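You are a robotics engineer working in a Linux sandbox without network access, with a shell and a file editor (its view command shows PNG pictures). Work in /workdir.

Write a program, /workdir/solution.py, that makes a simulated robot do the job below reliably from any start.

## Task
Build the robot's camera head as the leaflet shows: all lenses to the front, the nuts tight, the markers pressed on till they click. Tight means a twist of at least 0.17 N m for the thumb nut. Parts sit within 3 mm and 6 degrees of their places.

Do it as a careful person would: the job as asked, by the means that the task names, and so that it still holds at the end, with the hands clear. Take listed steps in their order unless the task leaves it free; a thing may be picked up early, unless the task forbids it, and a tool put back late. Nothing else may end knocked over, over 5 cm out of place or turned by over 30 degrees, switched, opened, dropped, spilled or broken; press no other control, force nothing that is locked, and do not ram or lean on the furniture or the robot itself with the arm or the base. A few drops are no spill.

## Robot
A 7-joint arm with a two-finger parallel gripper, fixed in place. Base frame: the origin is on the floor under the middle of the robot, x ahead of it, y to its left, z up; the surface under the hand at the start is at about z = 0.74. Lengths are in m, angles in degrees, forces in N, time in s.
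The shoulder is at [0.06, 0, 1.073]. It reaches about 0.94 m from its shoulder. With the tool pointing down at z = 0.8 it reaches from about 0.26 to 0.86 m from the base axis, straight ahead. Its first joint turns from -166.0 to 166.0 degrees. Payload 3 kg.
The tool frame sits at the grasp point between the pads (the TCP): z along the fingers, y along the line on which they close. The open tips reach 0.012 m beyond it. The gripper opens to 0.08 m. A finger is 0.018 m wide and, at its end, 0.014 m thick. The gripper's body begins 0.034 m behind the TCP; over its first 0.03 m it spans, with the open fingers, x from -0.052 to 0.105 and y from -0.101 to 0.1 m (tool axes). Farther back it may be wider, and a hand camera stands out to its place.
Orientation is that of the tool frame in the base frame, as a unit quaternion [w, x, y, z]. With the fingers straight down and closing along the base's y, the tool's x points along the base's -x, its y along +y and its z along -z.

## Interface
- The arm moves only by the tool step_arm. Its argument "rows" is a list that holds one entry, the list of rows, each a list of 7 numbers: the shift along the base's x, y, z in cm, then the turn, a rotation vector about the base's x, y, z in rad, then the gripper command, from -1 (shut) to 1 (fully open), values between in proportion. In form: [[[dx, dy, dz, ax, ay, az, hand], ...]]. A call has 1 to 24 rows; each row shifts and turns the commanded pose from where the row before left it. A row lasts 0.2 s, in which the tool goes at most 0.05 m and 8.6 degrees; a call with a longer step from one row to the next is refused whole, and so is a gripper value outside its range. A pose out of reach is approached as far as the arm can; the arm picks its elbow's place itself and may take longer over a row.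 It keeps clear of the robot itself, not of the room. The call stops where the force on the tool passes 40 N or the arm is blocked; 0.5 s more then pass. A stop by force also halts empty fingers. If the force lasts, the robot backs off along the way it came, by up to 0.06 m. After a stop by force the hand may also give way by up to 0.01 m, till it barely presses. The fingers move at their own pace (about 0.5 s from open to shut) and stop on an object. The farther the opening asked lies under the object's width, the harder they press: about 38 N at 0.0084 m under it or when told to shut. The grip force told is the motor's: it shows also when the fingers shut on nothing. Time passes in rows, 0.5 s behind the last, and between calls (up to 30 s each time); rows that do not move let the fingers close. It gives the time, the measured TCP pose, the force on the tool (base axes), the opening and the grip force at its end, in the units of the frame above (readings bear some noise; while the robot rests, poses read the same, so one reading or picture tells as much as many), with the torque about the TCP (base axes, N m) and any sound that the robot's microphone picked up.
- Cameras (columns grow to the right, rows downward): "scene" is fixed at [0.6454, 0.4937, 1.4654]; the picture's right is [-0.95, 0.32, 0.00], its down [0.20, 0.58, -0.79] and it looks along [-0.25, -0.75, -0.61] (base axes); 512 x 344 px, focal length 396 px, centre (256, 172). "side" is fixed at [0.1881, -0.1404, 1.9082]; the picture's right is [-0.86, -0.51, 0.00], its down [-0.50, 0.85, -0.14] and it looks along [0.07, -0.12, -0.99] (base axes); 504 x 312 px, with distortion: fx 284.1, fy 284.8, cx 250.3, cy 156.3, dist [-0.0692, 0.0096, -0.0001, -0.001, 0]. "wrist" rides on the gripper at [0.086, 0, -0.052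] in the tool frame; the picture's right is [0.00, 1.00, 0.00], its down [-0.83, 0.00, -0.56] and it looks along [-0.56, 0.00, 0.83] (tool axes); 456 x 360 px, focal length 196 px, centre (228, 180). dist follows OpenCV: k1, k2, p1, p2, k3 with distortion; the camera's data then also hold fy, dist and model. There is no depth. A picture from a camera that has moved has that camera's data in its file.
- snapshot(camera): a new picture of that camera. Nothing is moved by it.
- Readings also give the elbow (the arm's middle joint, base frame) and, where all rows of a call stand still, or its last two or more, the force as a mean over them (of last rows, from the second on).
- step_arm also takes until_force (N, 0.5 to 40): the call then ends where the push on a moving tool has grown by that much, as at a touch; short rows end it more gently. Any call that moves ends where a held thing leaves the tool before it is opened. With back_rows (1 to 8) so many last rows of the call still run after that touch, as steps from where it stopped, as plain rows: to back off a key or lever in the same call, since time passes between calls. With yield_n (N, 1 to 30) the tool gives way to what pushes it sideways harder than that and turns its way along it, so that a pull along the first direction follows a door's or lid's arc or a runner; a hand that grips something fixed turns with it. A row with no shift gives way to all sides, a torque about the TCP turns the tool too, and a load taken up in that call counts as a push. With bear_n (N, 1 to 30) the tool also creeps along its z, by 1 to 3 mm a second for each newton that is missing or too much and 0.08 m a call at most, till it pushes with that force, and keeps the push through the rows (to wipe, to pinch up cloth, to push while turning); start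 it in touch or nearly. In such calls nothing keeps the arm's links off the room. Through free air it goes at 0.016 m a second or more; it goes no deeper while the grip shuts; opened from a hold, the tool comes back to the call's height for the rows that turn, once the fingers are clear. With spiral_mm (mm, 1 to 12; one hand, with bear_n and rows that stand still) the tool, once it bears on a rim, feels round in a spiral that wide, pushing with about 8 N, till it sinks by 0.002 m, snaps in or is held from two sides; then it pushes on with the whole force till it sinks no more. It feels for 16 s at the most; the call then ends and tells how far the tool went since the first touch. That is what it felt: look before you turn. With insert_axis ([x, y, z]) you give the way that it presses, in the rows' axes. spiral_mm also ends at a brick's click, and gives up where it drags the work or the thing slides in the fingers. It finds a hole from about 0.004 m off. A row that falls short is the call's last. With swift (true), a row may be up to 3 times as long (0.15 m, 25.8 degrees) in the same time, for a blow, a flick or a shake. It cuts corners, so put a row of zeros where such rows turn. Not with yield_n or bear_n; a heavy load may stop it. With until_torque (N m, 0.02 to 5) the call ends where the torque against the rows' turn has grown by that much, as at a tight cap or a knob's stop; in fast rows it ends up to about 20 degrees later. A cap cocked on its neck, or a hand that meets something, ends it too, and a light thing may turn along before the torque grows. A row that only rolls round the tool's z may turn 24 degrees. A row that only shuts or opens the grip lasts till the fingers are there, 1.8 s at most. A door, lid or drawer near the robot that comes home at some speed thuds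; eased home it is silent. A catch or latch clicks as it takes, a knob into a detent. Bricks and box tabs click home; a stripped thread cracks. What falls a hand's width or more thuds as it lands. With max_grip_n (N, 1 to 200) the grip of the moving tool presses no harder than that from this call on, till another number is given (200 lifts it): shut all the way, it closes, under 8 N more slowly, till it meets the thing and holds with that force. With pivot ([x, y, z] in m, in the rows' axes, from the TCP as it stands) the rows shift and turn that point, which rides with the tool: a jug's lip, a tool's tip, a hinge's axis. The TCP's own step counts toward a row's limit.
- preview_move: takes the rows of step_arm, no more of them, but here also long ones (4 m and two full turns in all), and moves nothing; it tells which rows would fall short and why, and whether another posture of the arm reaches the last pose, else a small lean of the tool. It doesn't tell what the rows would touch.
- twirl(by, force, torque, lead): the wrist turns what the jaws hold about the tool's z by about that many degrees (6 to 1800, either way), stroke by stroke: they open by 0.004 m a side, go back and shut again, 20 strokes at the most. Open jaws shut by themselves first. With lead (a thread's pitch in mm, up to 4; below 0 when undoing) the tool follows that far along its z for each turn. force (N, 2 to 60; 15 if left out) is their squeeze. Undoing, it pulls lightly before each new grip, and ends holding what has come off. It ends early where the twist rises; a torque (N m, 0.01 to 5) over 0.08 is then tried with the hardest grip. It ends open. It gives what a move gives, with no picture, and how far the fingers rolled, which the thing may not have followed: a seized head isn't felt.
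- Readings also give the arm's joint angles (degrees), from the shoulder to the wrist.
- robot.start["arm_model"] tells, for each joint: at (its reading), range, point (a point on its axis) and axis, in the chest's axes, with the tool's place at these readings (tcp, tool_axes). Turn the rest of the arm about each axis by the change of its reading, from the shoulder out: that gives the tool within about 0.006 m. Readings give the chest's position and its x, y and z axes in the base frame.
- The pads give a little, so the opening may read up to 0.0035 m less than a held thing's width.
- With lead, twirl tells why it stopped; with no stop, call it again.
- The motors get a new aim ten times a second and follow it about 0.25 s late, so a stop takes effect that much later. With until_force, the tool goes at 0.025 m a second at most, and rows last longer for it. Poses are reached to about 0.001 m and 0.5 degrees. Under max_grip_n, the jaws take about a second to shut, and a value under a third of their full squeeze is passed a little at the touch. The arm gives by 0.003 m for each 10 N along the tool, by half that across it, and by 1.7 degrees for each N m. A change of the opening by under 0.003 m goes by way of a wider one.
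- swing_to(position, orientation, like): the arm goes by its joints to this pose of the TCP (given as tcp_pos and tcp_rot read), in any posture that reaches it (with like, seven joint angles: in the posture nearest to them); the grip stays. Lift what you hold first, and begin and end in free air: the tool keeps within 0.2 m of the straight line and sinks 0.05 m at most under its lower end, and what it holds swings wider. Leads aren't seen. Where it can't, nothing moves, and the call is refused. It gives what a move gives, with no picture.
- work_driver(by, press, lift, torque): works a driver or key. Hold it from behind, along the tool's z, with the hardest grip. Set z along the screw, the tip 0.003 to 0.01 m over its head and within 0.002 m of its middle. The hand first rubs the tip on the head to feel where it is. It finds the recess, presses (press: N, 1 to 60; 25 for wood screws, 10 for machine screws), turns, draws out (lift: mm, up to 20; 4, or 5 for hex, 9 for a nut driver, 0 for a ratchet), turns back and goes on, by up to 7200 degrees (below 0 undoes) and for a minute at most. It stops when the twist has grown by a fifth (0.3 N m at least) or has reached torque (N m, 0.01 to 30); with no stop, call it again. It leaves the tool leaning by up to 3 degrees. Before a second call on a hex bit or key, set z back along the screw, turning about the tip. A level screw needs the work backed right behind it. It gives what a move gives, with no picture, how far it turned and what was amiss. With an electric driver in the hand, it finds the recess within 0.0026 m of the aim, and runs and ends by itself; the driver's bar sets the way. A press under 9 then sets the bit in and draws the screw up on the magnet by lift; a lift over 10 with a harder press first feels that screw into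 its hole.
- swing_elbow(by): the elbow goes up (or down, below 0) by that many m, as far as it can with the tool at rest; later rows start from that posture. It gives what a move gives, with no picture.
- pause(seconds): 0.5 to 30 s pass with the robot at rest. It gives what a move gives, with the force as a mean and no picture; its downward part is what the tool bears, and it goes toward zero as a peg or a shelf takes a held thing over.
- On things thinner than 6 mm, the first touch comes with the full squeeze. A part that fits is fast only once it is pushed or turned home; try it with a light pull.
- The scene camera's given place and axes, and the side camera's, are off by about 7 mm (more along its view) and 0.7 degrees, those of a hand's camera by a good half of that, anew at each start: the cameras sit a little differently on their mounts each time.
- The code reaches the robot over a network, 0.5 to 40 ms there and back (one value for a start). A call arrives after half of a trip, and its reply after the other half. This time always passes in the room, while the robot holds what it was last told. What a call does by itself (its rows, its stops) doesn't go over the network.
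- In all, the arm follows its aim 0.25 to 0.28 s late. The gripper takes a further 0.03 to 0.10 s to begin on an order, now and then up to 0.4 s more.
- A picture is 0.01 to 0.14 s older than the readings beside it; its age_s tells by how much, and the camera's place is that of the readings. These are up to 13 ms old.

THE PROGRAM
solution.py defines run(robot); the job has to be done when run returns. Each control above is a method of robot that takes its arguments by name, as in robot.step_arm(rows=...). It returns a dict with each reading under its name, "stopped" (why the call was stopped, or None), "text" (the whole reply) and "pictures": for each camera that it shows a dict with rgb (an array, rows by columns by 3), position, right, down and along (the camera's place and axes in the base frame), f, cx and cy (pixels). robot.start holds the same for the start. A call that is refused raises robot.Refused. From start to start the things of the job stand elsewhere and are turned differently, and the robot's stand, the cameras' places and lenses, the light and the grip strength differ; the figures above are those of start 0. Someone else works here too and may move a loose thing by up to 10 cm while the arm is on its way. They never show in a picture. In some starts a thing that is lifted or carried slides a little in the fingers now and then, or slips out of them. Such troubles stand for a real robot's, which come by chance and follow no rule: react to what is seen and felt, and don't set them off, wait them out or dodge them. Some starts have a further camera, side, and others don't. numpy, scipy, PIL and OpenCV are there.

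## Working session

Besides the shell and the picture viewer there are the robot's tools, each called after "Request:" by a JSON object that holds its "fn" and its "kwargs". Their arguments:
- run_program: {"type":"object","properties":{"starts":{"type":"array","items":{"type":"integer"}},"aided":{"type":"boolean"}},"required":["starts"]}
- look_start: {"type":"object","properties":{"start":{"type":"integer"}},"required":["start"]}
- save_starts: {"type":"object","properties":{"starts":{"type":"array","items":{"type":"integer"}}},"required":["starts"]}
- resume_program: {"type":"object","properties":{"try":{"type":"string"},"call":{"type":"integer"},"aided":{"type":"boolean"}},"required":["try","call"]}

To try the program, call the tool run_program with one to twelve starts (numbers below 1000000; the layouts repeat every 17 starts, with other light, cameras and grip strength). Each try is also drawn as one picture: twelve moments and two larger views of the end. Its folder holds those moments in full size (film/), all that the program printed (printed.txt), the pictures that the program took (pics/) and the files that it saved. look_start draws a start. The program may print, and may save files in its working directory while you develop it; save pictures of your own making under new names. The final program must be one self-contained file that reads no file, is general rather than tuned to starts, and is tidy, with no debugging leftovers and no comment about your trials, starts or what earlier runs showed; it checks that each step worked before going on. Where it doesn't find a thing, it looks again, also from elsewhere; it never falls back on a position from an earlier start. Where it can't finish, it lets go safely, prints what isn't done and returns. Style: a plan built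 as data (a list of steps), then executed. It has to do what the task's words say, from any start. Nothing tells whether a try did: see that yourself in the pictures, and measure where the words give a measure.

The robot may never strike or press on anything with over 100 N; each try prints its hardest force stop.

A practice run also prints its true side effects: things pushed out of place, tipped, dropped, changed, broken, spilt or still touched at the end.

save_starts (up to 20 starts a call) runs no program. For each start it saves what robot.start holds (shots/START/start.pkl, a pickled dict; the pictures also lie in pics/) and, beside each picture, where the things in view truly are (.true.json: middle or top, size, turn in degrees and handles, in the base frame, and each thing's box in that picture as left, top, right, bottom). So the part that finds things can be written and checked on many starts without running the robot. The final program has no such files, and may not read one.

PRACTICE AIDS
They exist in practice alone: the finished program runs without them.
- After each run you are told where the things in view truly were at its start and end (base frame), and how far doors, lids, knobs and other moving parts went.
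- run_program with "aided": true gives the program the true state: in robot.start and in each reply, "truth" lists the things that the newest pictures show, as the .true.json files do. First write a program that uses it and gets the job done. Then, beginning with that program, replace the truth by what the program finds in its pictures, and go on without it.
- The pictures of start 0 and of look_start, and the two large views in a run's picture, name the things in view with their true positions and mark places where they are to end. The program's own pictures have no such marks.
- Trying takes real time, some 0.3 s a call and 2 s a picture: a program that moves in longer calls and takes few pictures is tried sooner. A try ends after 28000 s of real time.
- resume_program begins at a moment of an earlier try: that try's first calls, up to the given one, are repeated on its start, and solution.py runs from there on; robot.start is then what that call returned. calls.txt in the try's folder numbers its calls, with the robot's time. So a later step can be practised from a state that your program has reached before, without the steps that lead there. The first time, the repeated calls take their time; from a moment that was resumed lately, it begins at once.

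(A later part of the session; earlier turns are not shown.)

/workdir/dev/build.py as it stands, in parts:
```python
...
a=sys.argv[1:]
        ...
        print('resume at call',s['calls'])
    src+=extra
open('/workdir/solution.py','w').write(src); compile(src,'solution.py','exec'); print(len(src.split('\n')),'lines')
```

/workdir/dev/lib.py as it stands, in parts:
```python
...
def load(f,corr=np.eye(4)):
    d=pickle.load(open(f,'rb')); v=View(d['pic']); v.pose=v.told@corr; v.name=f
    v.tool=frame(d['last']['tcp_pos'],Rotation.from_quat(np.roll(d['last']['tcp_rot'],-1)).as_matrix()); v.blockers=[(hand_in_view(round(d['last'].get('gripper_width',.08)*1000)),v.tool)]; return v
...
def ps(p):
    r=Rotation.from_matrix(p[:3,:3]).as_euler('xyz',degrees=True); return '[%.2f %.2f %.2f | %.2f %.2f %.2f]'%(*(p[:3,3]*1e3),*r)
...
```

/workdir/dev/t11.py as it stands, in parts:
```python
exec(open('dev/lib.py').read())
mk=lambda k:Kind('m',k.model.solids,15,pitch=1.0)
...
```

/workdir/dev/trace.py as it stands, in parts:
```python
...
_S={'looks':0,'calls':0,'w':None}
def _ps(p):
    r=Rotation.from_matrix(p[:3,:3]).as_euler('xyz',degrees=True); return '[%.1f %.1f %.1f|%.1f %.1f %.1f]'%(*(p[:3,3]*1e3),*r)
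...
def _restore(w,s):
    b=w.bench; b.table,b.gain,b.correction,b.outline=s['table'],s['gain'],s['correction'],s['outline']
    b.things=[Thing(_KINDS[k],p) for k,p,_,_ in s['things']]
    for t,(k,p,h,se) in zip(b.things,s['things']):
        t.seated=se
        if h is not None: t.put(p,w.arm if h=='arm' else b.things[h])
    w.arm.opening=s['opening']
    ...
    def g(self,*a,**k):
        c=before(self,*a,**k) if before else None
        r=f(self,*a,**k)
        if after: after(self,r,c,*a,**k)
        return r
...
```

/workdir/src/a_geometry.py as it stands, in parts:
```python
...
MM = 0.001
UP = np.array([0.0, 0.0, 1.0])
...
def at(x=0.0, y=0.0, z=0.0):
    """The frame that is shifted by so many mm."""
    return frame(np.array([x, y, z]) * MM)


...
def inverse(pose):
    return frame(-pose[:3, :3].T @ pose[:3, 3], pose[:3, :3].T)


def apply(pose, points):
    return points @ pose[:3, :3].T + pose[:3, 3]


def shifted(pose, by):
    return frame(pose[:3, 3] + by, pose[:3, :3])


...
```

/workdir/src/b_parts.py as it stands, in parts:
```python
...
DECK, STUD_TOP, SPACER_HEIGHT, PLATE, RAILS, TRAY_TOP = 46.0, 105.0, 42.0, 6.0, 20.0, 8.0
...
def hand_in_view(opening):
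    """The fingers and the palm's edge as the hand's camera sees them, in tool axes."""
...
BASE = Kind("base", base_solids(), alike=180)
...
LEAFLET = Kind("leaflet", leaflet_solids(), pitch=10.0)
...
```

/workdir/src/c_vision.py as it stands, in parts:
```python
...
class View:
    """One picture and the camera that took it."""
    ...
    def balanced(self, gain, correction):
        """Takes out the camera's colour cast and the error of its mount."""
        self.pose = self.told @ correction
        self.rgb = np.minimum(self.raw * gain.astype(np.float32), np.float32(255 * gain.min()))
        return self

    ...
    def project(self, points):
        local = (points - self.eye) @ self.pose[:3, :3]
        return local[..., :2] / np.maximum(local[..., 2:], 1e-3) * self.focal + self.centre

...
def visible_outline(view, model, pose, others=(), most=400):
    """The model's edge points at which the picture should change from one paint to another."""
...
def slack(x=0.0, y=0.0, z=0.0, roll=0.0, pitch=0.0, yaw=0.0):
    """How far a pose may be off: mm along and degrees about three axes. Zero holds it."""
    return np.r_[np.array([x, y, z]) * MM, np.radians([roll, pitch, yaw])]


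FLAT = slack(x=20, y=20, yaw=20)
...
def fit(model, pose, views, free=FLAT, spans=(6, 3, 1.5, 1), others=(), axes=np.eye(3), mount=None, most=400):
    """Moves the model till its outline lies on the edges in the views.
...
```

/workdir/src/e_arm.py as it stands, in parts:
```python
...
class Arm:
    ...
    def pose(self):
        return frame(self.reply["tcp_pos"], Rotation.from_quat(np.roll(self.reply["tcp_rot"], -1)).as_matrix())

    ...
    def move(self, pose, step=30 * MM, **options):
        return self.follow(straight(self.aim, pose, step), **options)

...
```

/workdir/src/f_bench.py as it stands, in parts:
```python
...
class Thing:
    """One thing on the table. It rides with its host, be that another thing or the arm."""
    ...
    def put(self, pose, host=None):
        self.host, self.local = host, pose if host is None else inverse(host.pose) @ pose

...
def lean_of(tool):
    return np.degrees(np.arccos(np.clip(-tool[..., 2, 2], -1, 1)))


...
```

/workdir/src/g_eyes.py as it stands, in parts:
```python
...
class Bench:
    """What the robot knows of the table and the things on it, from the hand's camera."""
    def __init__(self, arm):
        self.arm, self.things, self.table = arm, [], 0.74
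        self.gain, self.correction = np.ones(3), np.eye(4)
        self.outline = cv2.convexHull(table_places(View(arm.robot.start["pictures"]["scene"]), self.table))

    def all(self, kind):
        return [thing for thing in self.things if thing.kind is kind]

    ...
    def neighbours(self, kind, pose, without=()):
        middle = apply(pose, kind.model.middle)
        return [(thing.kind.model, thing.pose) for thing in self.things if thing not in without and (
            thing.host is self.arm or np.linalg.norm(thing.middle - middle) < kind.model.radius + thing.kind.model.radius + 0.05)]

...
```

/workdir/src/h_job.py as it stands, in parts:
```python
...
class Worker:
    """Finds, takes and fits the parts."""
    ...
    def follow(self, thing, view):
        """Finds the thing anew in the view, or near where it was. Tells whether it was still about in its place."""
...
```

```bash
cd /workdir && cat > dev/rl.py <<'EOF'
"""offline access to traced runs"""
exec(open('dev/lib.py').read())
import types,os
KINDS={k:v for k,v in globals().items() if isinstance(v,Kind)}
def state(run,n,what='look'): return pickle.load(open('runs/%s/%s_%0*d.pkl'%(run,what,3 if what=='look' else 2,n),'rb'))
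def bench_of(s):
    b=Bench.__new__(Bench); b.arm=types.SimpleNamespace(pose=s['tool'],width=s['width']); b.table,b.gain,b.correction,b.outline=s['table'],s['gain'],s['correction'],s['outline']
    b.things=[Thing(KINDS[k],p) for k,p,_,_ in s['things']]
    for t,(k,p,h,se) in zip(b.things,s['things']):
        t.seated=se
        if h is not None: t.put(p,b.arm if h=='arm' else b.things[h])
    return b
def look(run,n,cal=None):
    s=state(run,n); cal=cal or s; f=sorted(glob.glob('runs/%s/pics/*wrist.png'%run)); f=f[len(f)-len(glob.glob('runs/%s/look_*'%run))+n-1]
    d=json.load(open(f[:-3]+'json')); d['rgb']=cv2.imread(f)[...,::-1]
    v=View(d,[(hand_in_view(round(s['width'])),s['tool'])]).balanced(cal['gain'],cal['correction']); v.number=n; v.age=d['age_s']; v.tool=s['tool']; return v
def show(run,ns,kinds=None,s=2,cols=3,out='v/a.png',nxt=0):
    ims=[]
    for n in ns:
        v=look(run,n); b=bench_of(state(run,n+nxt)); im=cv2.resize(v.rgb.clip(0,255).astype('u1')[...,::-1],None,fx=s,fy=s,interpolation=cv2.INTER_CUBIC)
        for t in b.things:
            if t.kind is LEAFLET or (kinds is not None and t.kind not in kinds): continue
            o=visible_outline(v,t.kind.model,t.pose,b.neighbours(t.kind,t.pose,[t]),most=600)
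            for q in v.project(apply(t.pose,o.points)): cv2.circle(im,tuple(np.round((q+.5)*s*8-4).astype(int)),4,(0,255,255),-1,shift=3)
        cv2.putText(im,str(n),(5,22),0,.8,(0,0,255),2); ims.append(im)
    ims+=[ims[0]*0]*(-len(ims)%cols); cv2.imwrite(out,np.vstack([np.hstack(ims[i:i+cols]) for i in range(0,len(ims),cols)]))
EOF
cat > dev/u1.py <<'EOF'
exec(open('dev/rl.py').read())
R='012_start1'; s=state(R,20); b=bench_of(s); base=b.all(BASE)[0]
print(ps(np.load('dev/C005.npy')),ps(s['correction']))
for n in list(range(13,19))+[22,23,27,28,29]:
    v=look(R,n,s); bb=bench_of(state(R,max(n,19))); o=bb.neighbours(BASE,base.pose,bb.all(BASE))
    f=fit(BASE.model,base.pose,[v],FLAT,(3,1.5,1),o); g=fit(BASE.model,base.pose,[v],slack(9,9,9,yaw=9),(3,1.5,1),o)
    print(n,v.age,'lean %.0f'%lean_of(v.tool),'%.2f'%f.support,ps(inverse(base.pose)@f.pose),'%.2f'%g.support,ps(inverse(base.pose)@g.pose),np.round(apply(inverse(base.pose),v.eye)*1e3))
show(R,[13,14,22,26,27,29],s=1.4)
EOF
python dev/u1.py
```

```text
[3.06 -1.21 1.84 | -0.08 0.13 0.26] [2.68 -0.41 1.66 | 0.07 0.21 0.38]
13 0.042 lean 15 0.81 [-0.03 0.02 0.00 | 0.00 0.00 -0.10] 0.80 [-0.16 0.17 -0.15 | 0.00 0.00 -0.10] [ 101. -111.  176.]
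14 0.043 lean 30 0.92 [0.00 0.06 0.00 | 0.00 0.00 -0.05] 0.92 [0.02 0.06 -0.21 | 0.00 0.00 -0.04] [-28.  -5. 248.]
15 0.034 lean 0 0.91 [0.14 0.00 0.00 | 0.00 0.00 -0.02] 0.91 [0.14 0.01 0.02 | 0.00 0.00 -0.02] [ 22.  74. 235.]
16 0.026 lean 15 0.83 [-0.05 0.02 0.00 | 0.00 0.00 0.07] 0.83 [-0.07 0.08 0.10 | 0.00 0.00 0.07] [-105.  120.  176.]
17 0.039 lean 0 0.91 [-0.01 -0.04 0.00 | 0.00 0.00 -0.01] 0.91 [0.01 -0.04 -0.10 | 0.00 0.00 -0.01] [-75. -11. 235.]
18 0.036 lean 30 0.92 [-0.01 0.02 0.00 | 0.00 0.00 -0.02] 0.92 [-0.01 -0.00 -0.06 | 0.00 0.00 -0.02] [  4.  30. 248.]
22 0.021 lean 0 0.80 [-0.09 0.06 0.00 | 0.00 0.00 -0.08] 0.85 [-0.08 0.11 0.68 | 0.00 0.00 0.01] [ 24. -29. 148.]
23 0.048 lean 1 0.84 [-0.14 0.32 0.00 | 0.00 0.00 -0.13] 0.86 [-0.15 0.38 0.56 | 0.00 0.00 0.03] [ 25. -28. 154.]
27 0.033 lean 0 0.86 [-0.10 -0.41 0.00 | 0.00 0.00 -0.03] 0.88 [-0.05 -0.44 -0.17 | 0.00 0.00 -0.04] [  2.  71. 153.]
28 0.024 lean 0 0.86 [0.02 0.00 0.00 | 0.00 0.00 -0.06] 0.86 [-0.01 0.02 0.11 | 0.00 0.00 -0.08] [  3.  71. 153.]
29 0.043 lean 0 0.85 [-0.08 -0.02 0.00 | 0.00 0.00 -0.07] 0.85 [-0.07 -0.04 -0.11 | 0.00 0.00 -0.06] [  5.  71. 153.]
```

View /workdir/v/a.png

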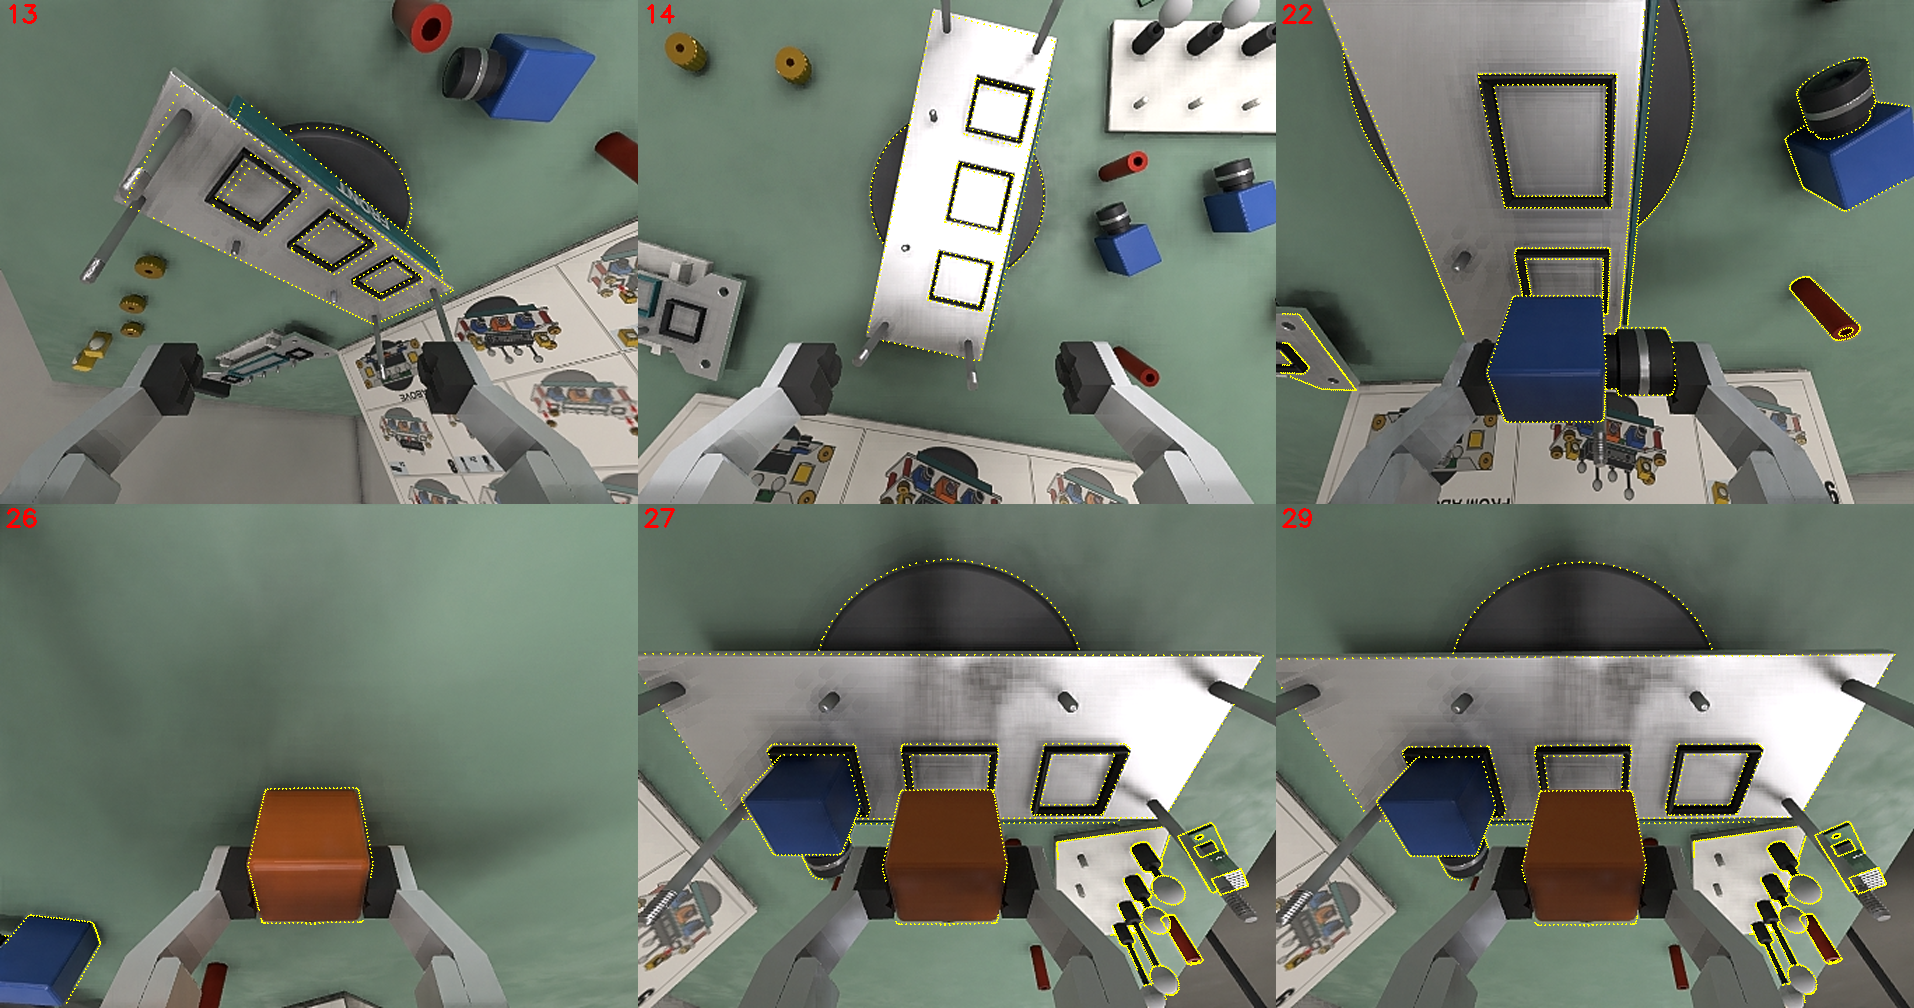

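```bash
cd /workdir && python - <<'EOF'
s=open('dev/build.py').read()
s=s.replace("    src+=extra","""    if a[0]=='at':
        s=pickle.load(open('/workdir/runs/%s/%s.pkl'%(a[1],a[2]),'rb'))
        src+='''
_ST=_pk.loads(_zl.decompress(_b64.b64decode(%r)))
def _bi(b,arm): b.arm=arm
Bench.__init__=_bi
def _worker(robot):
    w=Worker(robot); _restore(w,_ST); _S['calls']=_ST['calls']
    w.held=next((t for t in w.bench.things if t.host is w.arm),None); return w
'''%base64.b64encode(zlib.compress(pickle.dumps(s))).decode()
        print('resume at call',s['calls'])
    src+=extra""")
open('dev/build.py','w').write(s)
EOF
cat > dev/x1.py <<'EOF'
def run(robot):
    w=_worker(robot); arm=w.arm; base=w.bench.all(BASE)[0]; goal=base.pose@at(0,-16+.0,DECK)
    tool=goal@inverse(w.held.local)
    def rep(tag):
        d=inverse(goal)@w.held.pose; print(tag,_ps(d),'F',arm.reply['ft_force'],[v for k,v in arm.reply.items() if 'mean' in k],np.round(arm.joints,2).tolist())
    arm.move(shifted(tool,12*MM*UP),5*MM); rep('start')
    for z in np.arange(11,-3.1,-1):
        p=shifted(tool,z*MM*UP); arm.follow([p,p,p,p]); rep('z%.0f'%z)
    print(arm.reply['text'])
    arm.move(shifted(tool,25*MM*UP),5*MM); rep('up')
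    for k in range(3): arm.follow([arm.aim]*3); rep('still')
    for dx,dy in [(.3,0)]*5+[(-.3,0)]*5+[(0,.3)]*5+[(0,-.3)]*5:
        arm.follow([shifted(arm.aim,np.array([dx,dy,0])*MM)]); print(dx,dy,np.round((arm.pose-arm.aim)[:3,3]*1e3,1),np.round(arm.pose[:3,3]*1e3,1),np.round(arm.joints,2).tolist())
EOF
python dev/build.py at 012_start1 look_027 dev/x1.py
```

```text
resume at call 83
1577 lines
```

Request:
{"fn": "resume_program", "kwargs": {"try": "012_start1", "call": 83, "aided": true}}

```text
start 1: the program ran to its end; ended at 147 s after 40 calls; force stops 0; side effects: ch heat is still touched; picture: runs/013_start1/film.png
truly, at the start (base frame, m): head base middle [0.534, 0.01, 0.793], turned 168.0 degrees; blue camera middle [0.565, 0.148, 0.756], turned -64.0 degrees; blue camera middle [0.53, 0.245, 0.756], turned -69.0 degrees; orange camera middle [0.625, 0.322, 0.757], turned 42.0 degrees; circuit board middle [0.333, 0.206, 0.751], turned 119.0 degrees; spacer middle [0.348, 0.313, 0.761], turned 132.0 degrees; spacer middle [0.499, 0.357, 0.761], turned 164.0 degrees; spacer middle [0.509, 0.143, 0.761], turned 87.0 degrees; spacer middle [0.674, 0.162, 0.761], turned -146.0 degrees; top plate middle [0.613, -0.293, 0.768], turned -107.0 degrees; depth sensor middle [0.569, -0.497, 0.753], turned -24.0 degrees; yellow lamp middle [0.384, -0.352, 0.755], turned -176.0 degrees; yellow lamp middle [0.365, -0.432, 0.755], turned -112.0 degrees; thumb nut middle [0.427, -0.127, 0.747], turned 124.0 degrees; thumb nut middle [0.417, -0.215, 0.747], turned -80.0 degrees; thumb nut middle [0.421, -0.292, 0.747], turned -75.0 degrees
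truly, at the end (base frame, m): head base middle [0.534, 0.01, 0.793], turned 168.0 degrees; blue camera middle [0.565, 0.148, 0.756], turned -64.0 degrees; blue camera middle [0.599, 0.023, 0.802], turned 168.0 degrees; orange camera middle [0.536, 0.025, 0.822], turned 167.0 degrees; circuit board middle [0.333, 0.206, 0.751], turned 119.0 degrees; spacer middle [0.348, 0.313, 0.761], turned 132.0 degrees; spacer middle [0.499, 0.357, 0.761], turned 164.0 degrees; spacer middle [0.509, 0.143, 0.761], turned 87.0 degrees; spacer middle [0.674, 0.162, 0.761], turned -146.0 degrees; top plate middle [0.613, -0.293, 0.768], turned -107.0 degrees; depth sensor middle [0.569, -0.497, 0.753], turned -24.0 degrees; yellow lamp middle [0.384, -0.352, 0.755], turned -176.0 degrees; yellow lamp middle [0.365, -0.432, 0.755], turned -112.0 degrees; thumb nut middle [0.427, -0.127, 0.747], turned 124.0 degrees; thumb nut middle [0.417, -0.215, 0.747], turned -80.0 degrees; thumb nut middle [0.421, -0.292, 0.747], turned -75.0 degrees
ipper_width: 0.0351
gripper_force: 38.5
joint angles: [1.7, 17.4, 1.3, 141.2, -0.5, 21.6, -74.6]
elbow: [0.2337, 0.0068, 1.3509]
joints allow a turn about the tool's z of: [240.0, -180.0]
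chest position: [-0.0003, 0.0003, 1.073]
chest axes: [[1.0, 0.0, 0.0002], [0.0, 1.0, -0.0002], [-0.0002, 0.0002, 1.0]]
up [1.6 3.3 19.9|0.0 -0.1 -0.5] F [-0.1, -0.4, -1.4] [] [1.4, 13.9, 1.1, 142.0, -0.5, 24.6, -74.6]
still [1.7 3.4 19.7|0.1 -0.1 -0.5] F [-0.6, -0.1, -0.4] [[0.19, -0.01, -0.73]] [1.4, 13.9, 1.1, 142.0, -0.5, 24.6, -74.6]
still [1.7 3.4 19.8|0.1 -0.1 -0.5] F [0.1, 0.1, -0.3] [[-0.07, 0.05, -0.77]] [1.4, 13.9, 1.1, 142.0, -0.5, 24.6, -74.6]
still [1.7 3.4 19.8|0.1 -0.1 -0.5] F [-0.6, 0.1, -1.1] [[-0.08, -0.03, -0.81]] [1.4, 13.9, 1.1, 142.0, -0.5, 24.6, -74.6]
0.3 0 [ 0.5  0.5 -0.6] [534.9  22.5 835.1] [1.5, 14.1, 1.2, 141.8, -0.5, 24.6, -74.6]
0.3 0 [ 0.3  0.4 -0.4] [535.   22.4 835.3] [1.5, 14.1, 1.2, 141.8, -0.5, 24.6, -74.6]
0.3 0 [ 0.   0.5 -0.5] [535.   22.5 835.2] [1.5, 14.1, 1.2, 141.8, -0.5, 24.6, -74.6]
0.3 0 [ 1.1  0.  -0.7] [536.4  22.  835. ] [1.4, 14.3, 1.1, 141.5, -0.5, 24.7, -74.6]
0.3 0 [ 0.8  0.1 -0.6] [536.4  22.1 835.1] [1.4, 14.2, 1.1, 141.5, -0.5, 24.7, -74.6]
-0.3 0 [ 1.1  0.  -0.6] [536.4  22.  835.1] [1.4, 14.2, 1.1, 141.5, -0.5, 24.7, -74.6]
-0.3 0 [ 1.4  0.1 -0.6] [536.4  22.1 835.1] [1.4, 14.2, 1.1, 141.5, -0.5, 24.7, -74.6]
-0.3 0 [ 0.7 -0.3 -0.7] [535.4  21.7 835. ] [1.4, 14.2, 1.1, 141.7, -0.5, 24.6, -74.7]
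-0.3 0 [ 1.1 -0.3 -0.8] [535.5  21.7 834.9] [1.4, 14.2, 1.1, 141.7, -0.5, 24.6, -74.7]
-0.3 0 [ 1.3 -0.3 -0.8] [535.4  21.7 834.9] [1.4, 14.2, 1.1, 141.7, -0.5, 24.6, -74.7]
0 0.3 [ 0.9  0.1 -0.1] [535.   22.4 835.6] [1.5, 14.0, 1.2, 141.8, -0.5, 24.7, -74.6]
0 0.3 [ 0.9 -0.3 -0.2] [535.   22.3 835.5] [1.4, 14.0, 1.2, 141.8, -0.5, 24.7, -74.6]
0 0.3 [ 0.9 -0.6 -0.2] [535.   22.3 835.5] [1.4, 14.0, 1.2, 141.8, -0.5, 24.7, -74.6]
0 0.3 [ 0.6  0.1 -0.5] [534.7  23.3 835.2] [1.5, 14.0, 1.2, 141.9, -0.5, 24.6, -74.4]
0 0.3 [ 0.6 -0.3 -0.5] [534.7  23.2 835.2] [1.5, 14.0, 1.2, 141.9, -0.5, 24.6, -74.4]
0 -0.3 [ 0.6 -0.  -0.5] [534.7  23.2 835.2] [1.5, 14.0, 1.2, 141.9, -0.5, 24.6, -74.4]
0 -0.3 [ 0.6  0.3 -0.5] [534.7  23.2 835.2] [1.5, 14.0, 1.2, 141.9, -0.5, 24.6, -74.4]
0 -0.3 [ 1.1 -0.3 -0.8] [535.2  22.3 834.9] [1.4, 14.1, 1.2, 141.8, -0.5, 24.6, -74.6]
0 -0.3 [ 1.1  0.1 -0.8] [535.2  22.4 834.9] [1.4, 14.1, 1.2, 141.8, -0.5, 24.6, -74.6]
0 -0.3 [ 1.1  0.4 -0.8] [535.2  22.4 834.9] [1.4, 14.1, 1.2, 141.8, -0.5, 24.6, -74.6]
```

```bash
cd /workdir && cat runs/013_start1/printed.txt | head -80 && cat dev/x1.py
```

```text
start [0.1 -1.0 12.4|0.0 0.1 0.2] F [0.6, 0.1, -1.0] [] [1.9, 15.3, 1.1, 141.5, -0.6, 23.4, -74.7]
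z11 [-0.1 -0.7 11.2|0.0 0.1 0.2] F [-0.4, 0.1, -1.8] [[0.07, -0.19, -0.74]] [1.9, 15.5, 1.1, 141.5, -0.6, 23.3, -74.7]
z10 [0.7 -0.2 9.9|0.0 0.1 0.2] F [-0.3, -0.1, -1.2] [[0.04, -0.04, -0.74]] [1.9, 15.6, 1.1, 141.6, -0.7, 23.0, -74.7]
z9 [0.7 -0.2 9.9|0.0 0.1 0.2] F [-1.1, 0.5, 0.5] [[0.33, -0.03, -0.94]] [1.9, 15.6, 1.1, 141.6, -0.6, 23.0, -74.7]
z8 [0.9 -0.1 8.8|0.0 0.1 0.2] F [-0.1, -0.3, -1.3] [[0.01, -0.04, -0.78]] [1.9, 15.8, 1.1, 141.6, -0.7, 22.9, -74.7]
z7 [0.6 -0.1 7.4|0.0 0.1 0.2] F [-0.4, -0.3, -0.3] [[0.07, -0.09, -0.76]] [1.9, 16.0, 1.1, 141.6, -0.7, 22.7, -74.7]
z6 [0.7 -0.3 6.3|0.0 0.1 0.2] F [0.5, 0.2, -0.9] [[-0.03, -0.08, -1.04]] [1.9, 16.2, 1.1, 141.6, -0.7, 22.5, -74.7]
z5 [0.7 -0.2 5.1|0.0 0.1 0.2] F [0.1, 0.0, -0.8] [[-0.02, -0.11, -1.08]] [1.9, 16.4, 1.1, 141.5, -0.7, 22.4, -74.7]
z4 [0.4 -0.2 4.6|0.0 0.1 0.2] F [0.5, 0.1, -0.2] [[0.07, 0.86, -0.3]] [1.8, 16.5, 1.1, 141.5, -0.7, 22.3, -74.7]
z3 [0.1 -0.7 4.0|0.0 0.1 0.2] F [1.1, 1.8, 1.0] [[0.7, 1.55, 1.1]] [1.8, 16.6, 1.1, 141.4, -0.7, 22.2, -74.7]
z2 [-0.1 -0.7 3.8|0.1 0.0 0.3] F [-0.4, 2.7, 2.3] [[-0.46, 3.18, 2.12]] [1.8, 16.7, 1.2, 141.3, -0.6, 22.2, -74.8]
z1 [-0.3 -1.4 3.1|-0.1 0.2 0.3] F [1.3, 5.2, 1.4] [[0.86, 3.73, 2.25]] [1.8, 16.8, 1.2, 141.3, -0.6, 22.0, -74.8]
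z0 [-0.3 -1.5 3.0|-0.1 0.2 0.3] F [0.5, 4.3, 3.9] [[0.21, 4.14, 3.96]] [1.8, 16.9, 1.2, 141.3, -0.6, 22.0, -74.7]
z-1 [-0.1 -1.8 0.0|-0.1 0.1 -0.0] F [0.4, 6.2, 5.9] [[0.05, 6.91, 6.39]] [1.7, 17.3, 1.3, 141.2, -0.4, 21.6, -74.7]
z-2 [-0.2 -1.9 0.0|-0.1 0.1 -0.1] F [-0.3, 6.8, 7.7] [[-0.42, 6.86, 8.54]] [1.7, 17.3, 1.3, 141.2, -0.4, 21.6, -74.6]
z-3 [-0.4 -1.8 -0.1|-0.1 0.1 -0.1] F [-1.2, 6.8, 11.7] [[-1.84, 7.12, 11.38]] [1.7, 17.4, 1.3, 141.2, -0.5, 21.6, -74.6]
clock: 127.3
tcp_pos: [0.537, 0.0265, 0.8157]
tcp_rot: [0.0, -0.629, 0.778, 0.003]
ft_force: [-1.2, 6.8, 11.7]
mean force: [-1.84, 7.12, 11.38]
torque: [0.07, -0.03, 0.02]
gripper_width: 0.0351
gripper_force: 38.5
joint angles: [1.7, 17.4, 1.3, 141.2, -0.5, 21.6, -74.6]
elbow: [0.2337, 0.0068, 1.3509]
joints allow a turn about the tool's z of: [240.0, -180.0]
chest position: [-0.0003, 0.0003, 1.073]
chest axes: [[1.0, 0.0, 0.0002], [0.0, 1.0, -0.0002], [-0.0002, 0.0002, 1.0]]
up [1.6 3.3 19.9|0.0 -0.1 -0.5] F [-0.1, -0.4, -1.4] [] [1.4, 13.9, 1.1, 142.0, -0.5, 24.6, -74.6]
still [1.7 3.4 19.7|0.1 -0.1 -0.5] F [-0.6, -0.1, -0.4] [[0.19, -0.01, -0.73]] [1.4, 13.9, 1.1, 142.0, -0.5, 24.6, -74.6]
still [1.7 3.4 19.8|0.1 -0.1 -0.5] F [0.1, 0.1, -0.3] [[-0.07, 0.05, -0.77]] [1.4, 13.9, 1.1, 142.0, -0.5, 24.6, -74.6]
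still [1.7 3.4 19.8|0.1 -0.1 -0.5] F [-0.6, 0.1, -1.1] [[-0.08, -0.03, -0.81]] [1.4, 13.9, 1.1, 142.0, -0.5, 24.6, -74.6]
0.3 0 [ 0.5  0.5 -0.6] [534.9  22.5 835.1] [1.5, 14.1, 1.2, 141.8, -0.5, 24.6, -74.6]
0.3 0 [ 0.3  0.4 -0.4] [535.   22.4 835.3] [1.5, 14.1, 1.2, 141.8, -0.5, 24.6, -74.6]
0.3 0 [ 0.   0.5 -0.5] [535.   22.5 835.2] [1.5, 14.1, 1.2, 141.8, -0.5, 24.6, -74.6]
0.3 0 [ 1.1  0.  -0.7] [536.4  22.  835. ] [1.4, 14.3, 1.1, 141.5, -0.5, 24.7, -74.6]
0.3 0 [ 0.8  0.1 -0.6] [536.4  22.1 835.1] [1.4, 14.2, 1.1, 141.5, -0.5, 24.7, -74.6]
-0.3 0 [ 1.1  0.  -0.6] [536.4  22.  835.1] [1.4, 14.2, 1.1, 141.5, -0.5, 24.7, -74.6]
-0.3 0 [ 1.4  0.1 -0.6] [536.4  22.1 835.1] [1.4, 14.2, 1.1, 141.5, -0.5, 24.7, -74.6]
-0.3 0 [ 0.7 -0.3 -0.7] [535.4  21.7 835. ] [1.4, 14.2, 1.1, 141.7, -0.5, 24.6, -74.7]
-0.3 0 [ 1.1 -0.3 -0.8] [535.5  21.7 834.9] [1.4, 14.2, 1.1, 141.7, -0.5, 24.6, -74.7]
-0.3 0 [ 1.3 -0.3 -0.8] [535.4  21.7 834.9] [1.4, 14.2, 1.1, 141.7, -0.5, 24.6, -74.7]
0 0.3 [ 0.9  0.1 -0.1] [535.   22.4 835.6] [1.5, 14.0, 1.2, 141.8, -0.5, 24.7, -74.6]
0 0.3 [ 0.9 -0.3 -0.2] [535.   22.3 835.5] [1.4, 14.0, 1.2, 141.8, -0.5, 24.7, -74.6]
0 0.3 [ 0.9 -0.6 -0.2] [535.   22.3 835.5] [1.4, 14.0, 1.2, 141.8, -0.5, 24.7, -74.6]
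0 0.3 [ 0.6  0.1 -0.5] [534.7  23.3 835.2] [1.5, 14.0, 1.2, 141.9, -0.5, 24.6, -74.4]
0 0.3 [ 0.6 -0.3 -0.5] [534.7  23.2 835.2] [1.5, 14.0, 1.2, 141.9, -0.5, 24.6, -74.4]
0 -0.3 [ 0.6 -0.  -0.5] [534.7  23.2 835.2] [1.5, 14.0, 1.2, 141.9, -0.5, 24.6, -74.4]
0 -0.3 [ 0.6  0.3 -0.5] [534.7  23.2 835.2] [1.5, 14.0, 1.2, 141.9, -0.5, 24.6, -74.4]
0 -0.3 [ 1.1 -0.3 -0.8] [535.2  22.3 834.9] [1.4, 14.1, 1.2, 141.8, -0.5, 24.6, -74.6]
0 -0.3 [ 1.1  0.1 -0.8] [535.2  22.4 834.9] [1.4, 14.1, 1.2, 141.8, -0.5, 24.6, -74.6]
0 -0.3 [ 1.1  0.4 -0.8] [535.2  22.4 834.9] [1.4, 14.1, 1.2, 141.8, -0.5, 24.6, -74.6]
def run(robot):
    w=_worker(robot); arm=w.arm; base=w.bench.all(BASE)[0]; goal=base.pose@at(0,-16+.0,DECK)
    tool=goal@inverse(w.held.local)
    def rep(tag):
        d=inverse(goal)@w.held.pose; print(tag,_ps(d),'F',arm.reply['ft_force'],[v for k,v in arm.reply.items() if 'mean' in k],np.round(arm.joints,2).tolist())
    arm.move(shifted(tool,12*MM*UP),5*MM); rep('start')
    for z in np.arange(11,-3.1,-1):
        p=shifted(tool,z*MM*UP); arm.follow([p,p,p,p]); rep('z%.0f'%z)
    print(arm.reply['text'])
    arm.move(shifted(tool,25*MM*UP),5*MM); rep('up')
    for k in range(3): arm.follow([arm.aim]*3); rep('still')
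    for dx,dy in [(.3,0)]*5+[(-.3,0)]*5+[(0,.3)]*5+[(0,-.3)]*5:
        arm.follow([shifted(arm.aim,np.array([dx,dy,0])*MM)]); print(dx,dy,np.round((arm.pose-arm.aim)[:3,3]*1e3,1),np.round(arm.pose[:3,3]*1e3,1),np.round(arm.joints,2).tolist())
```

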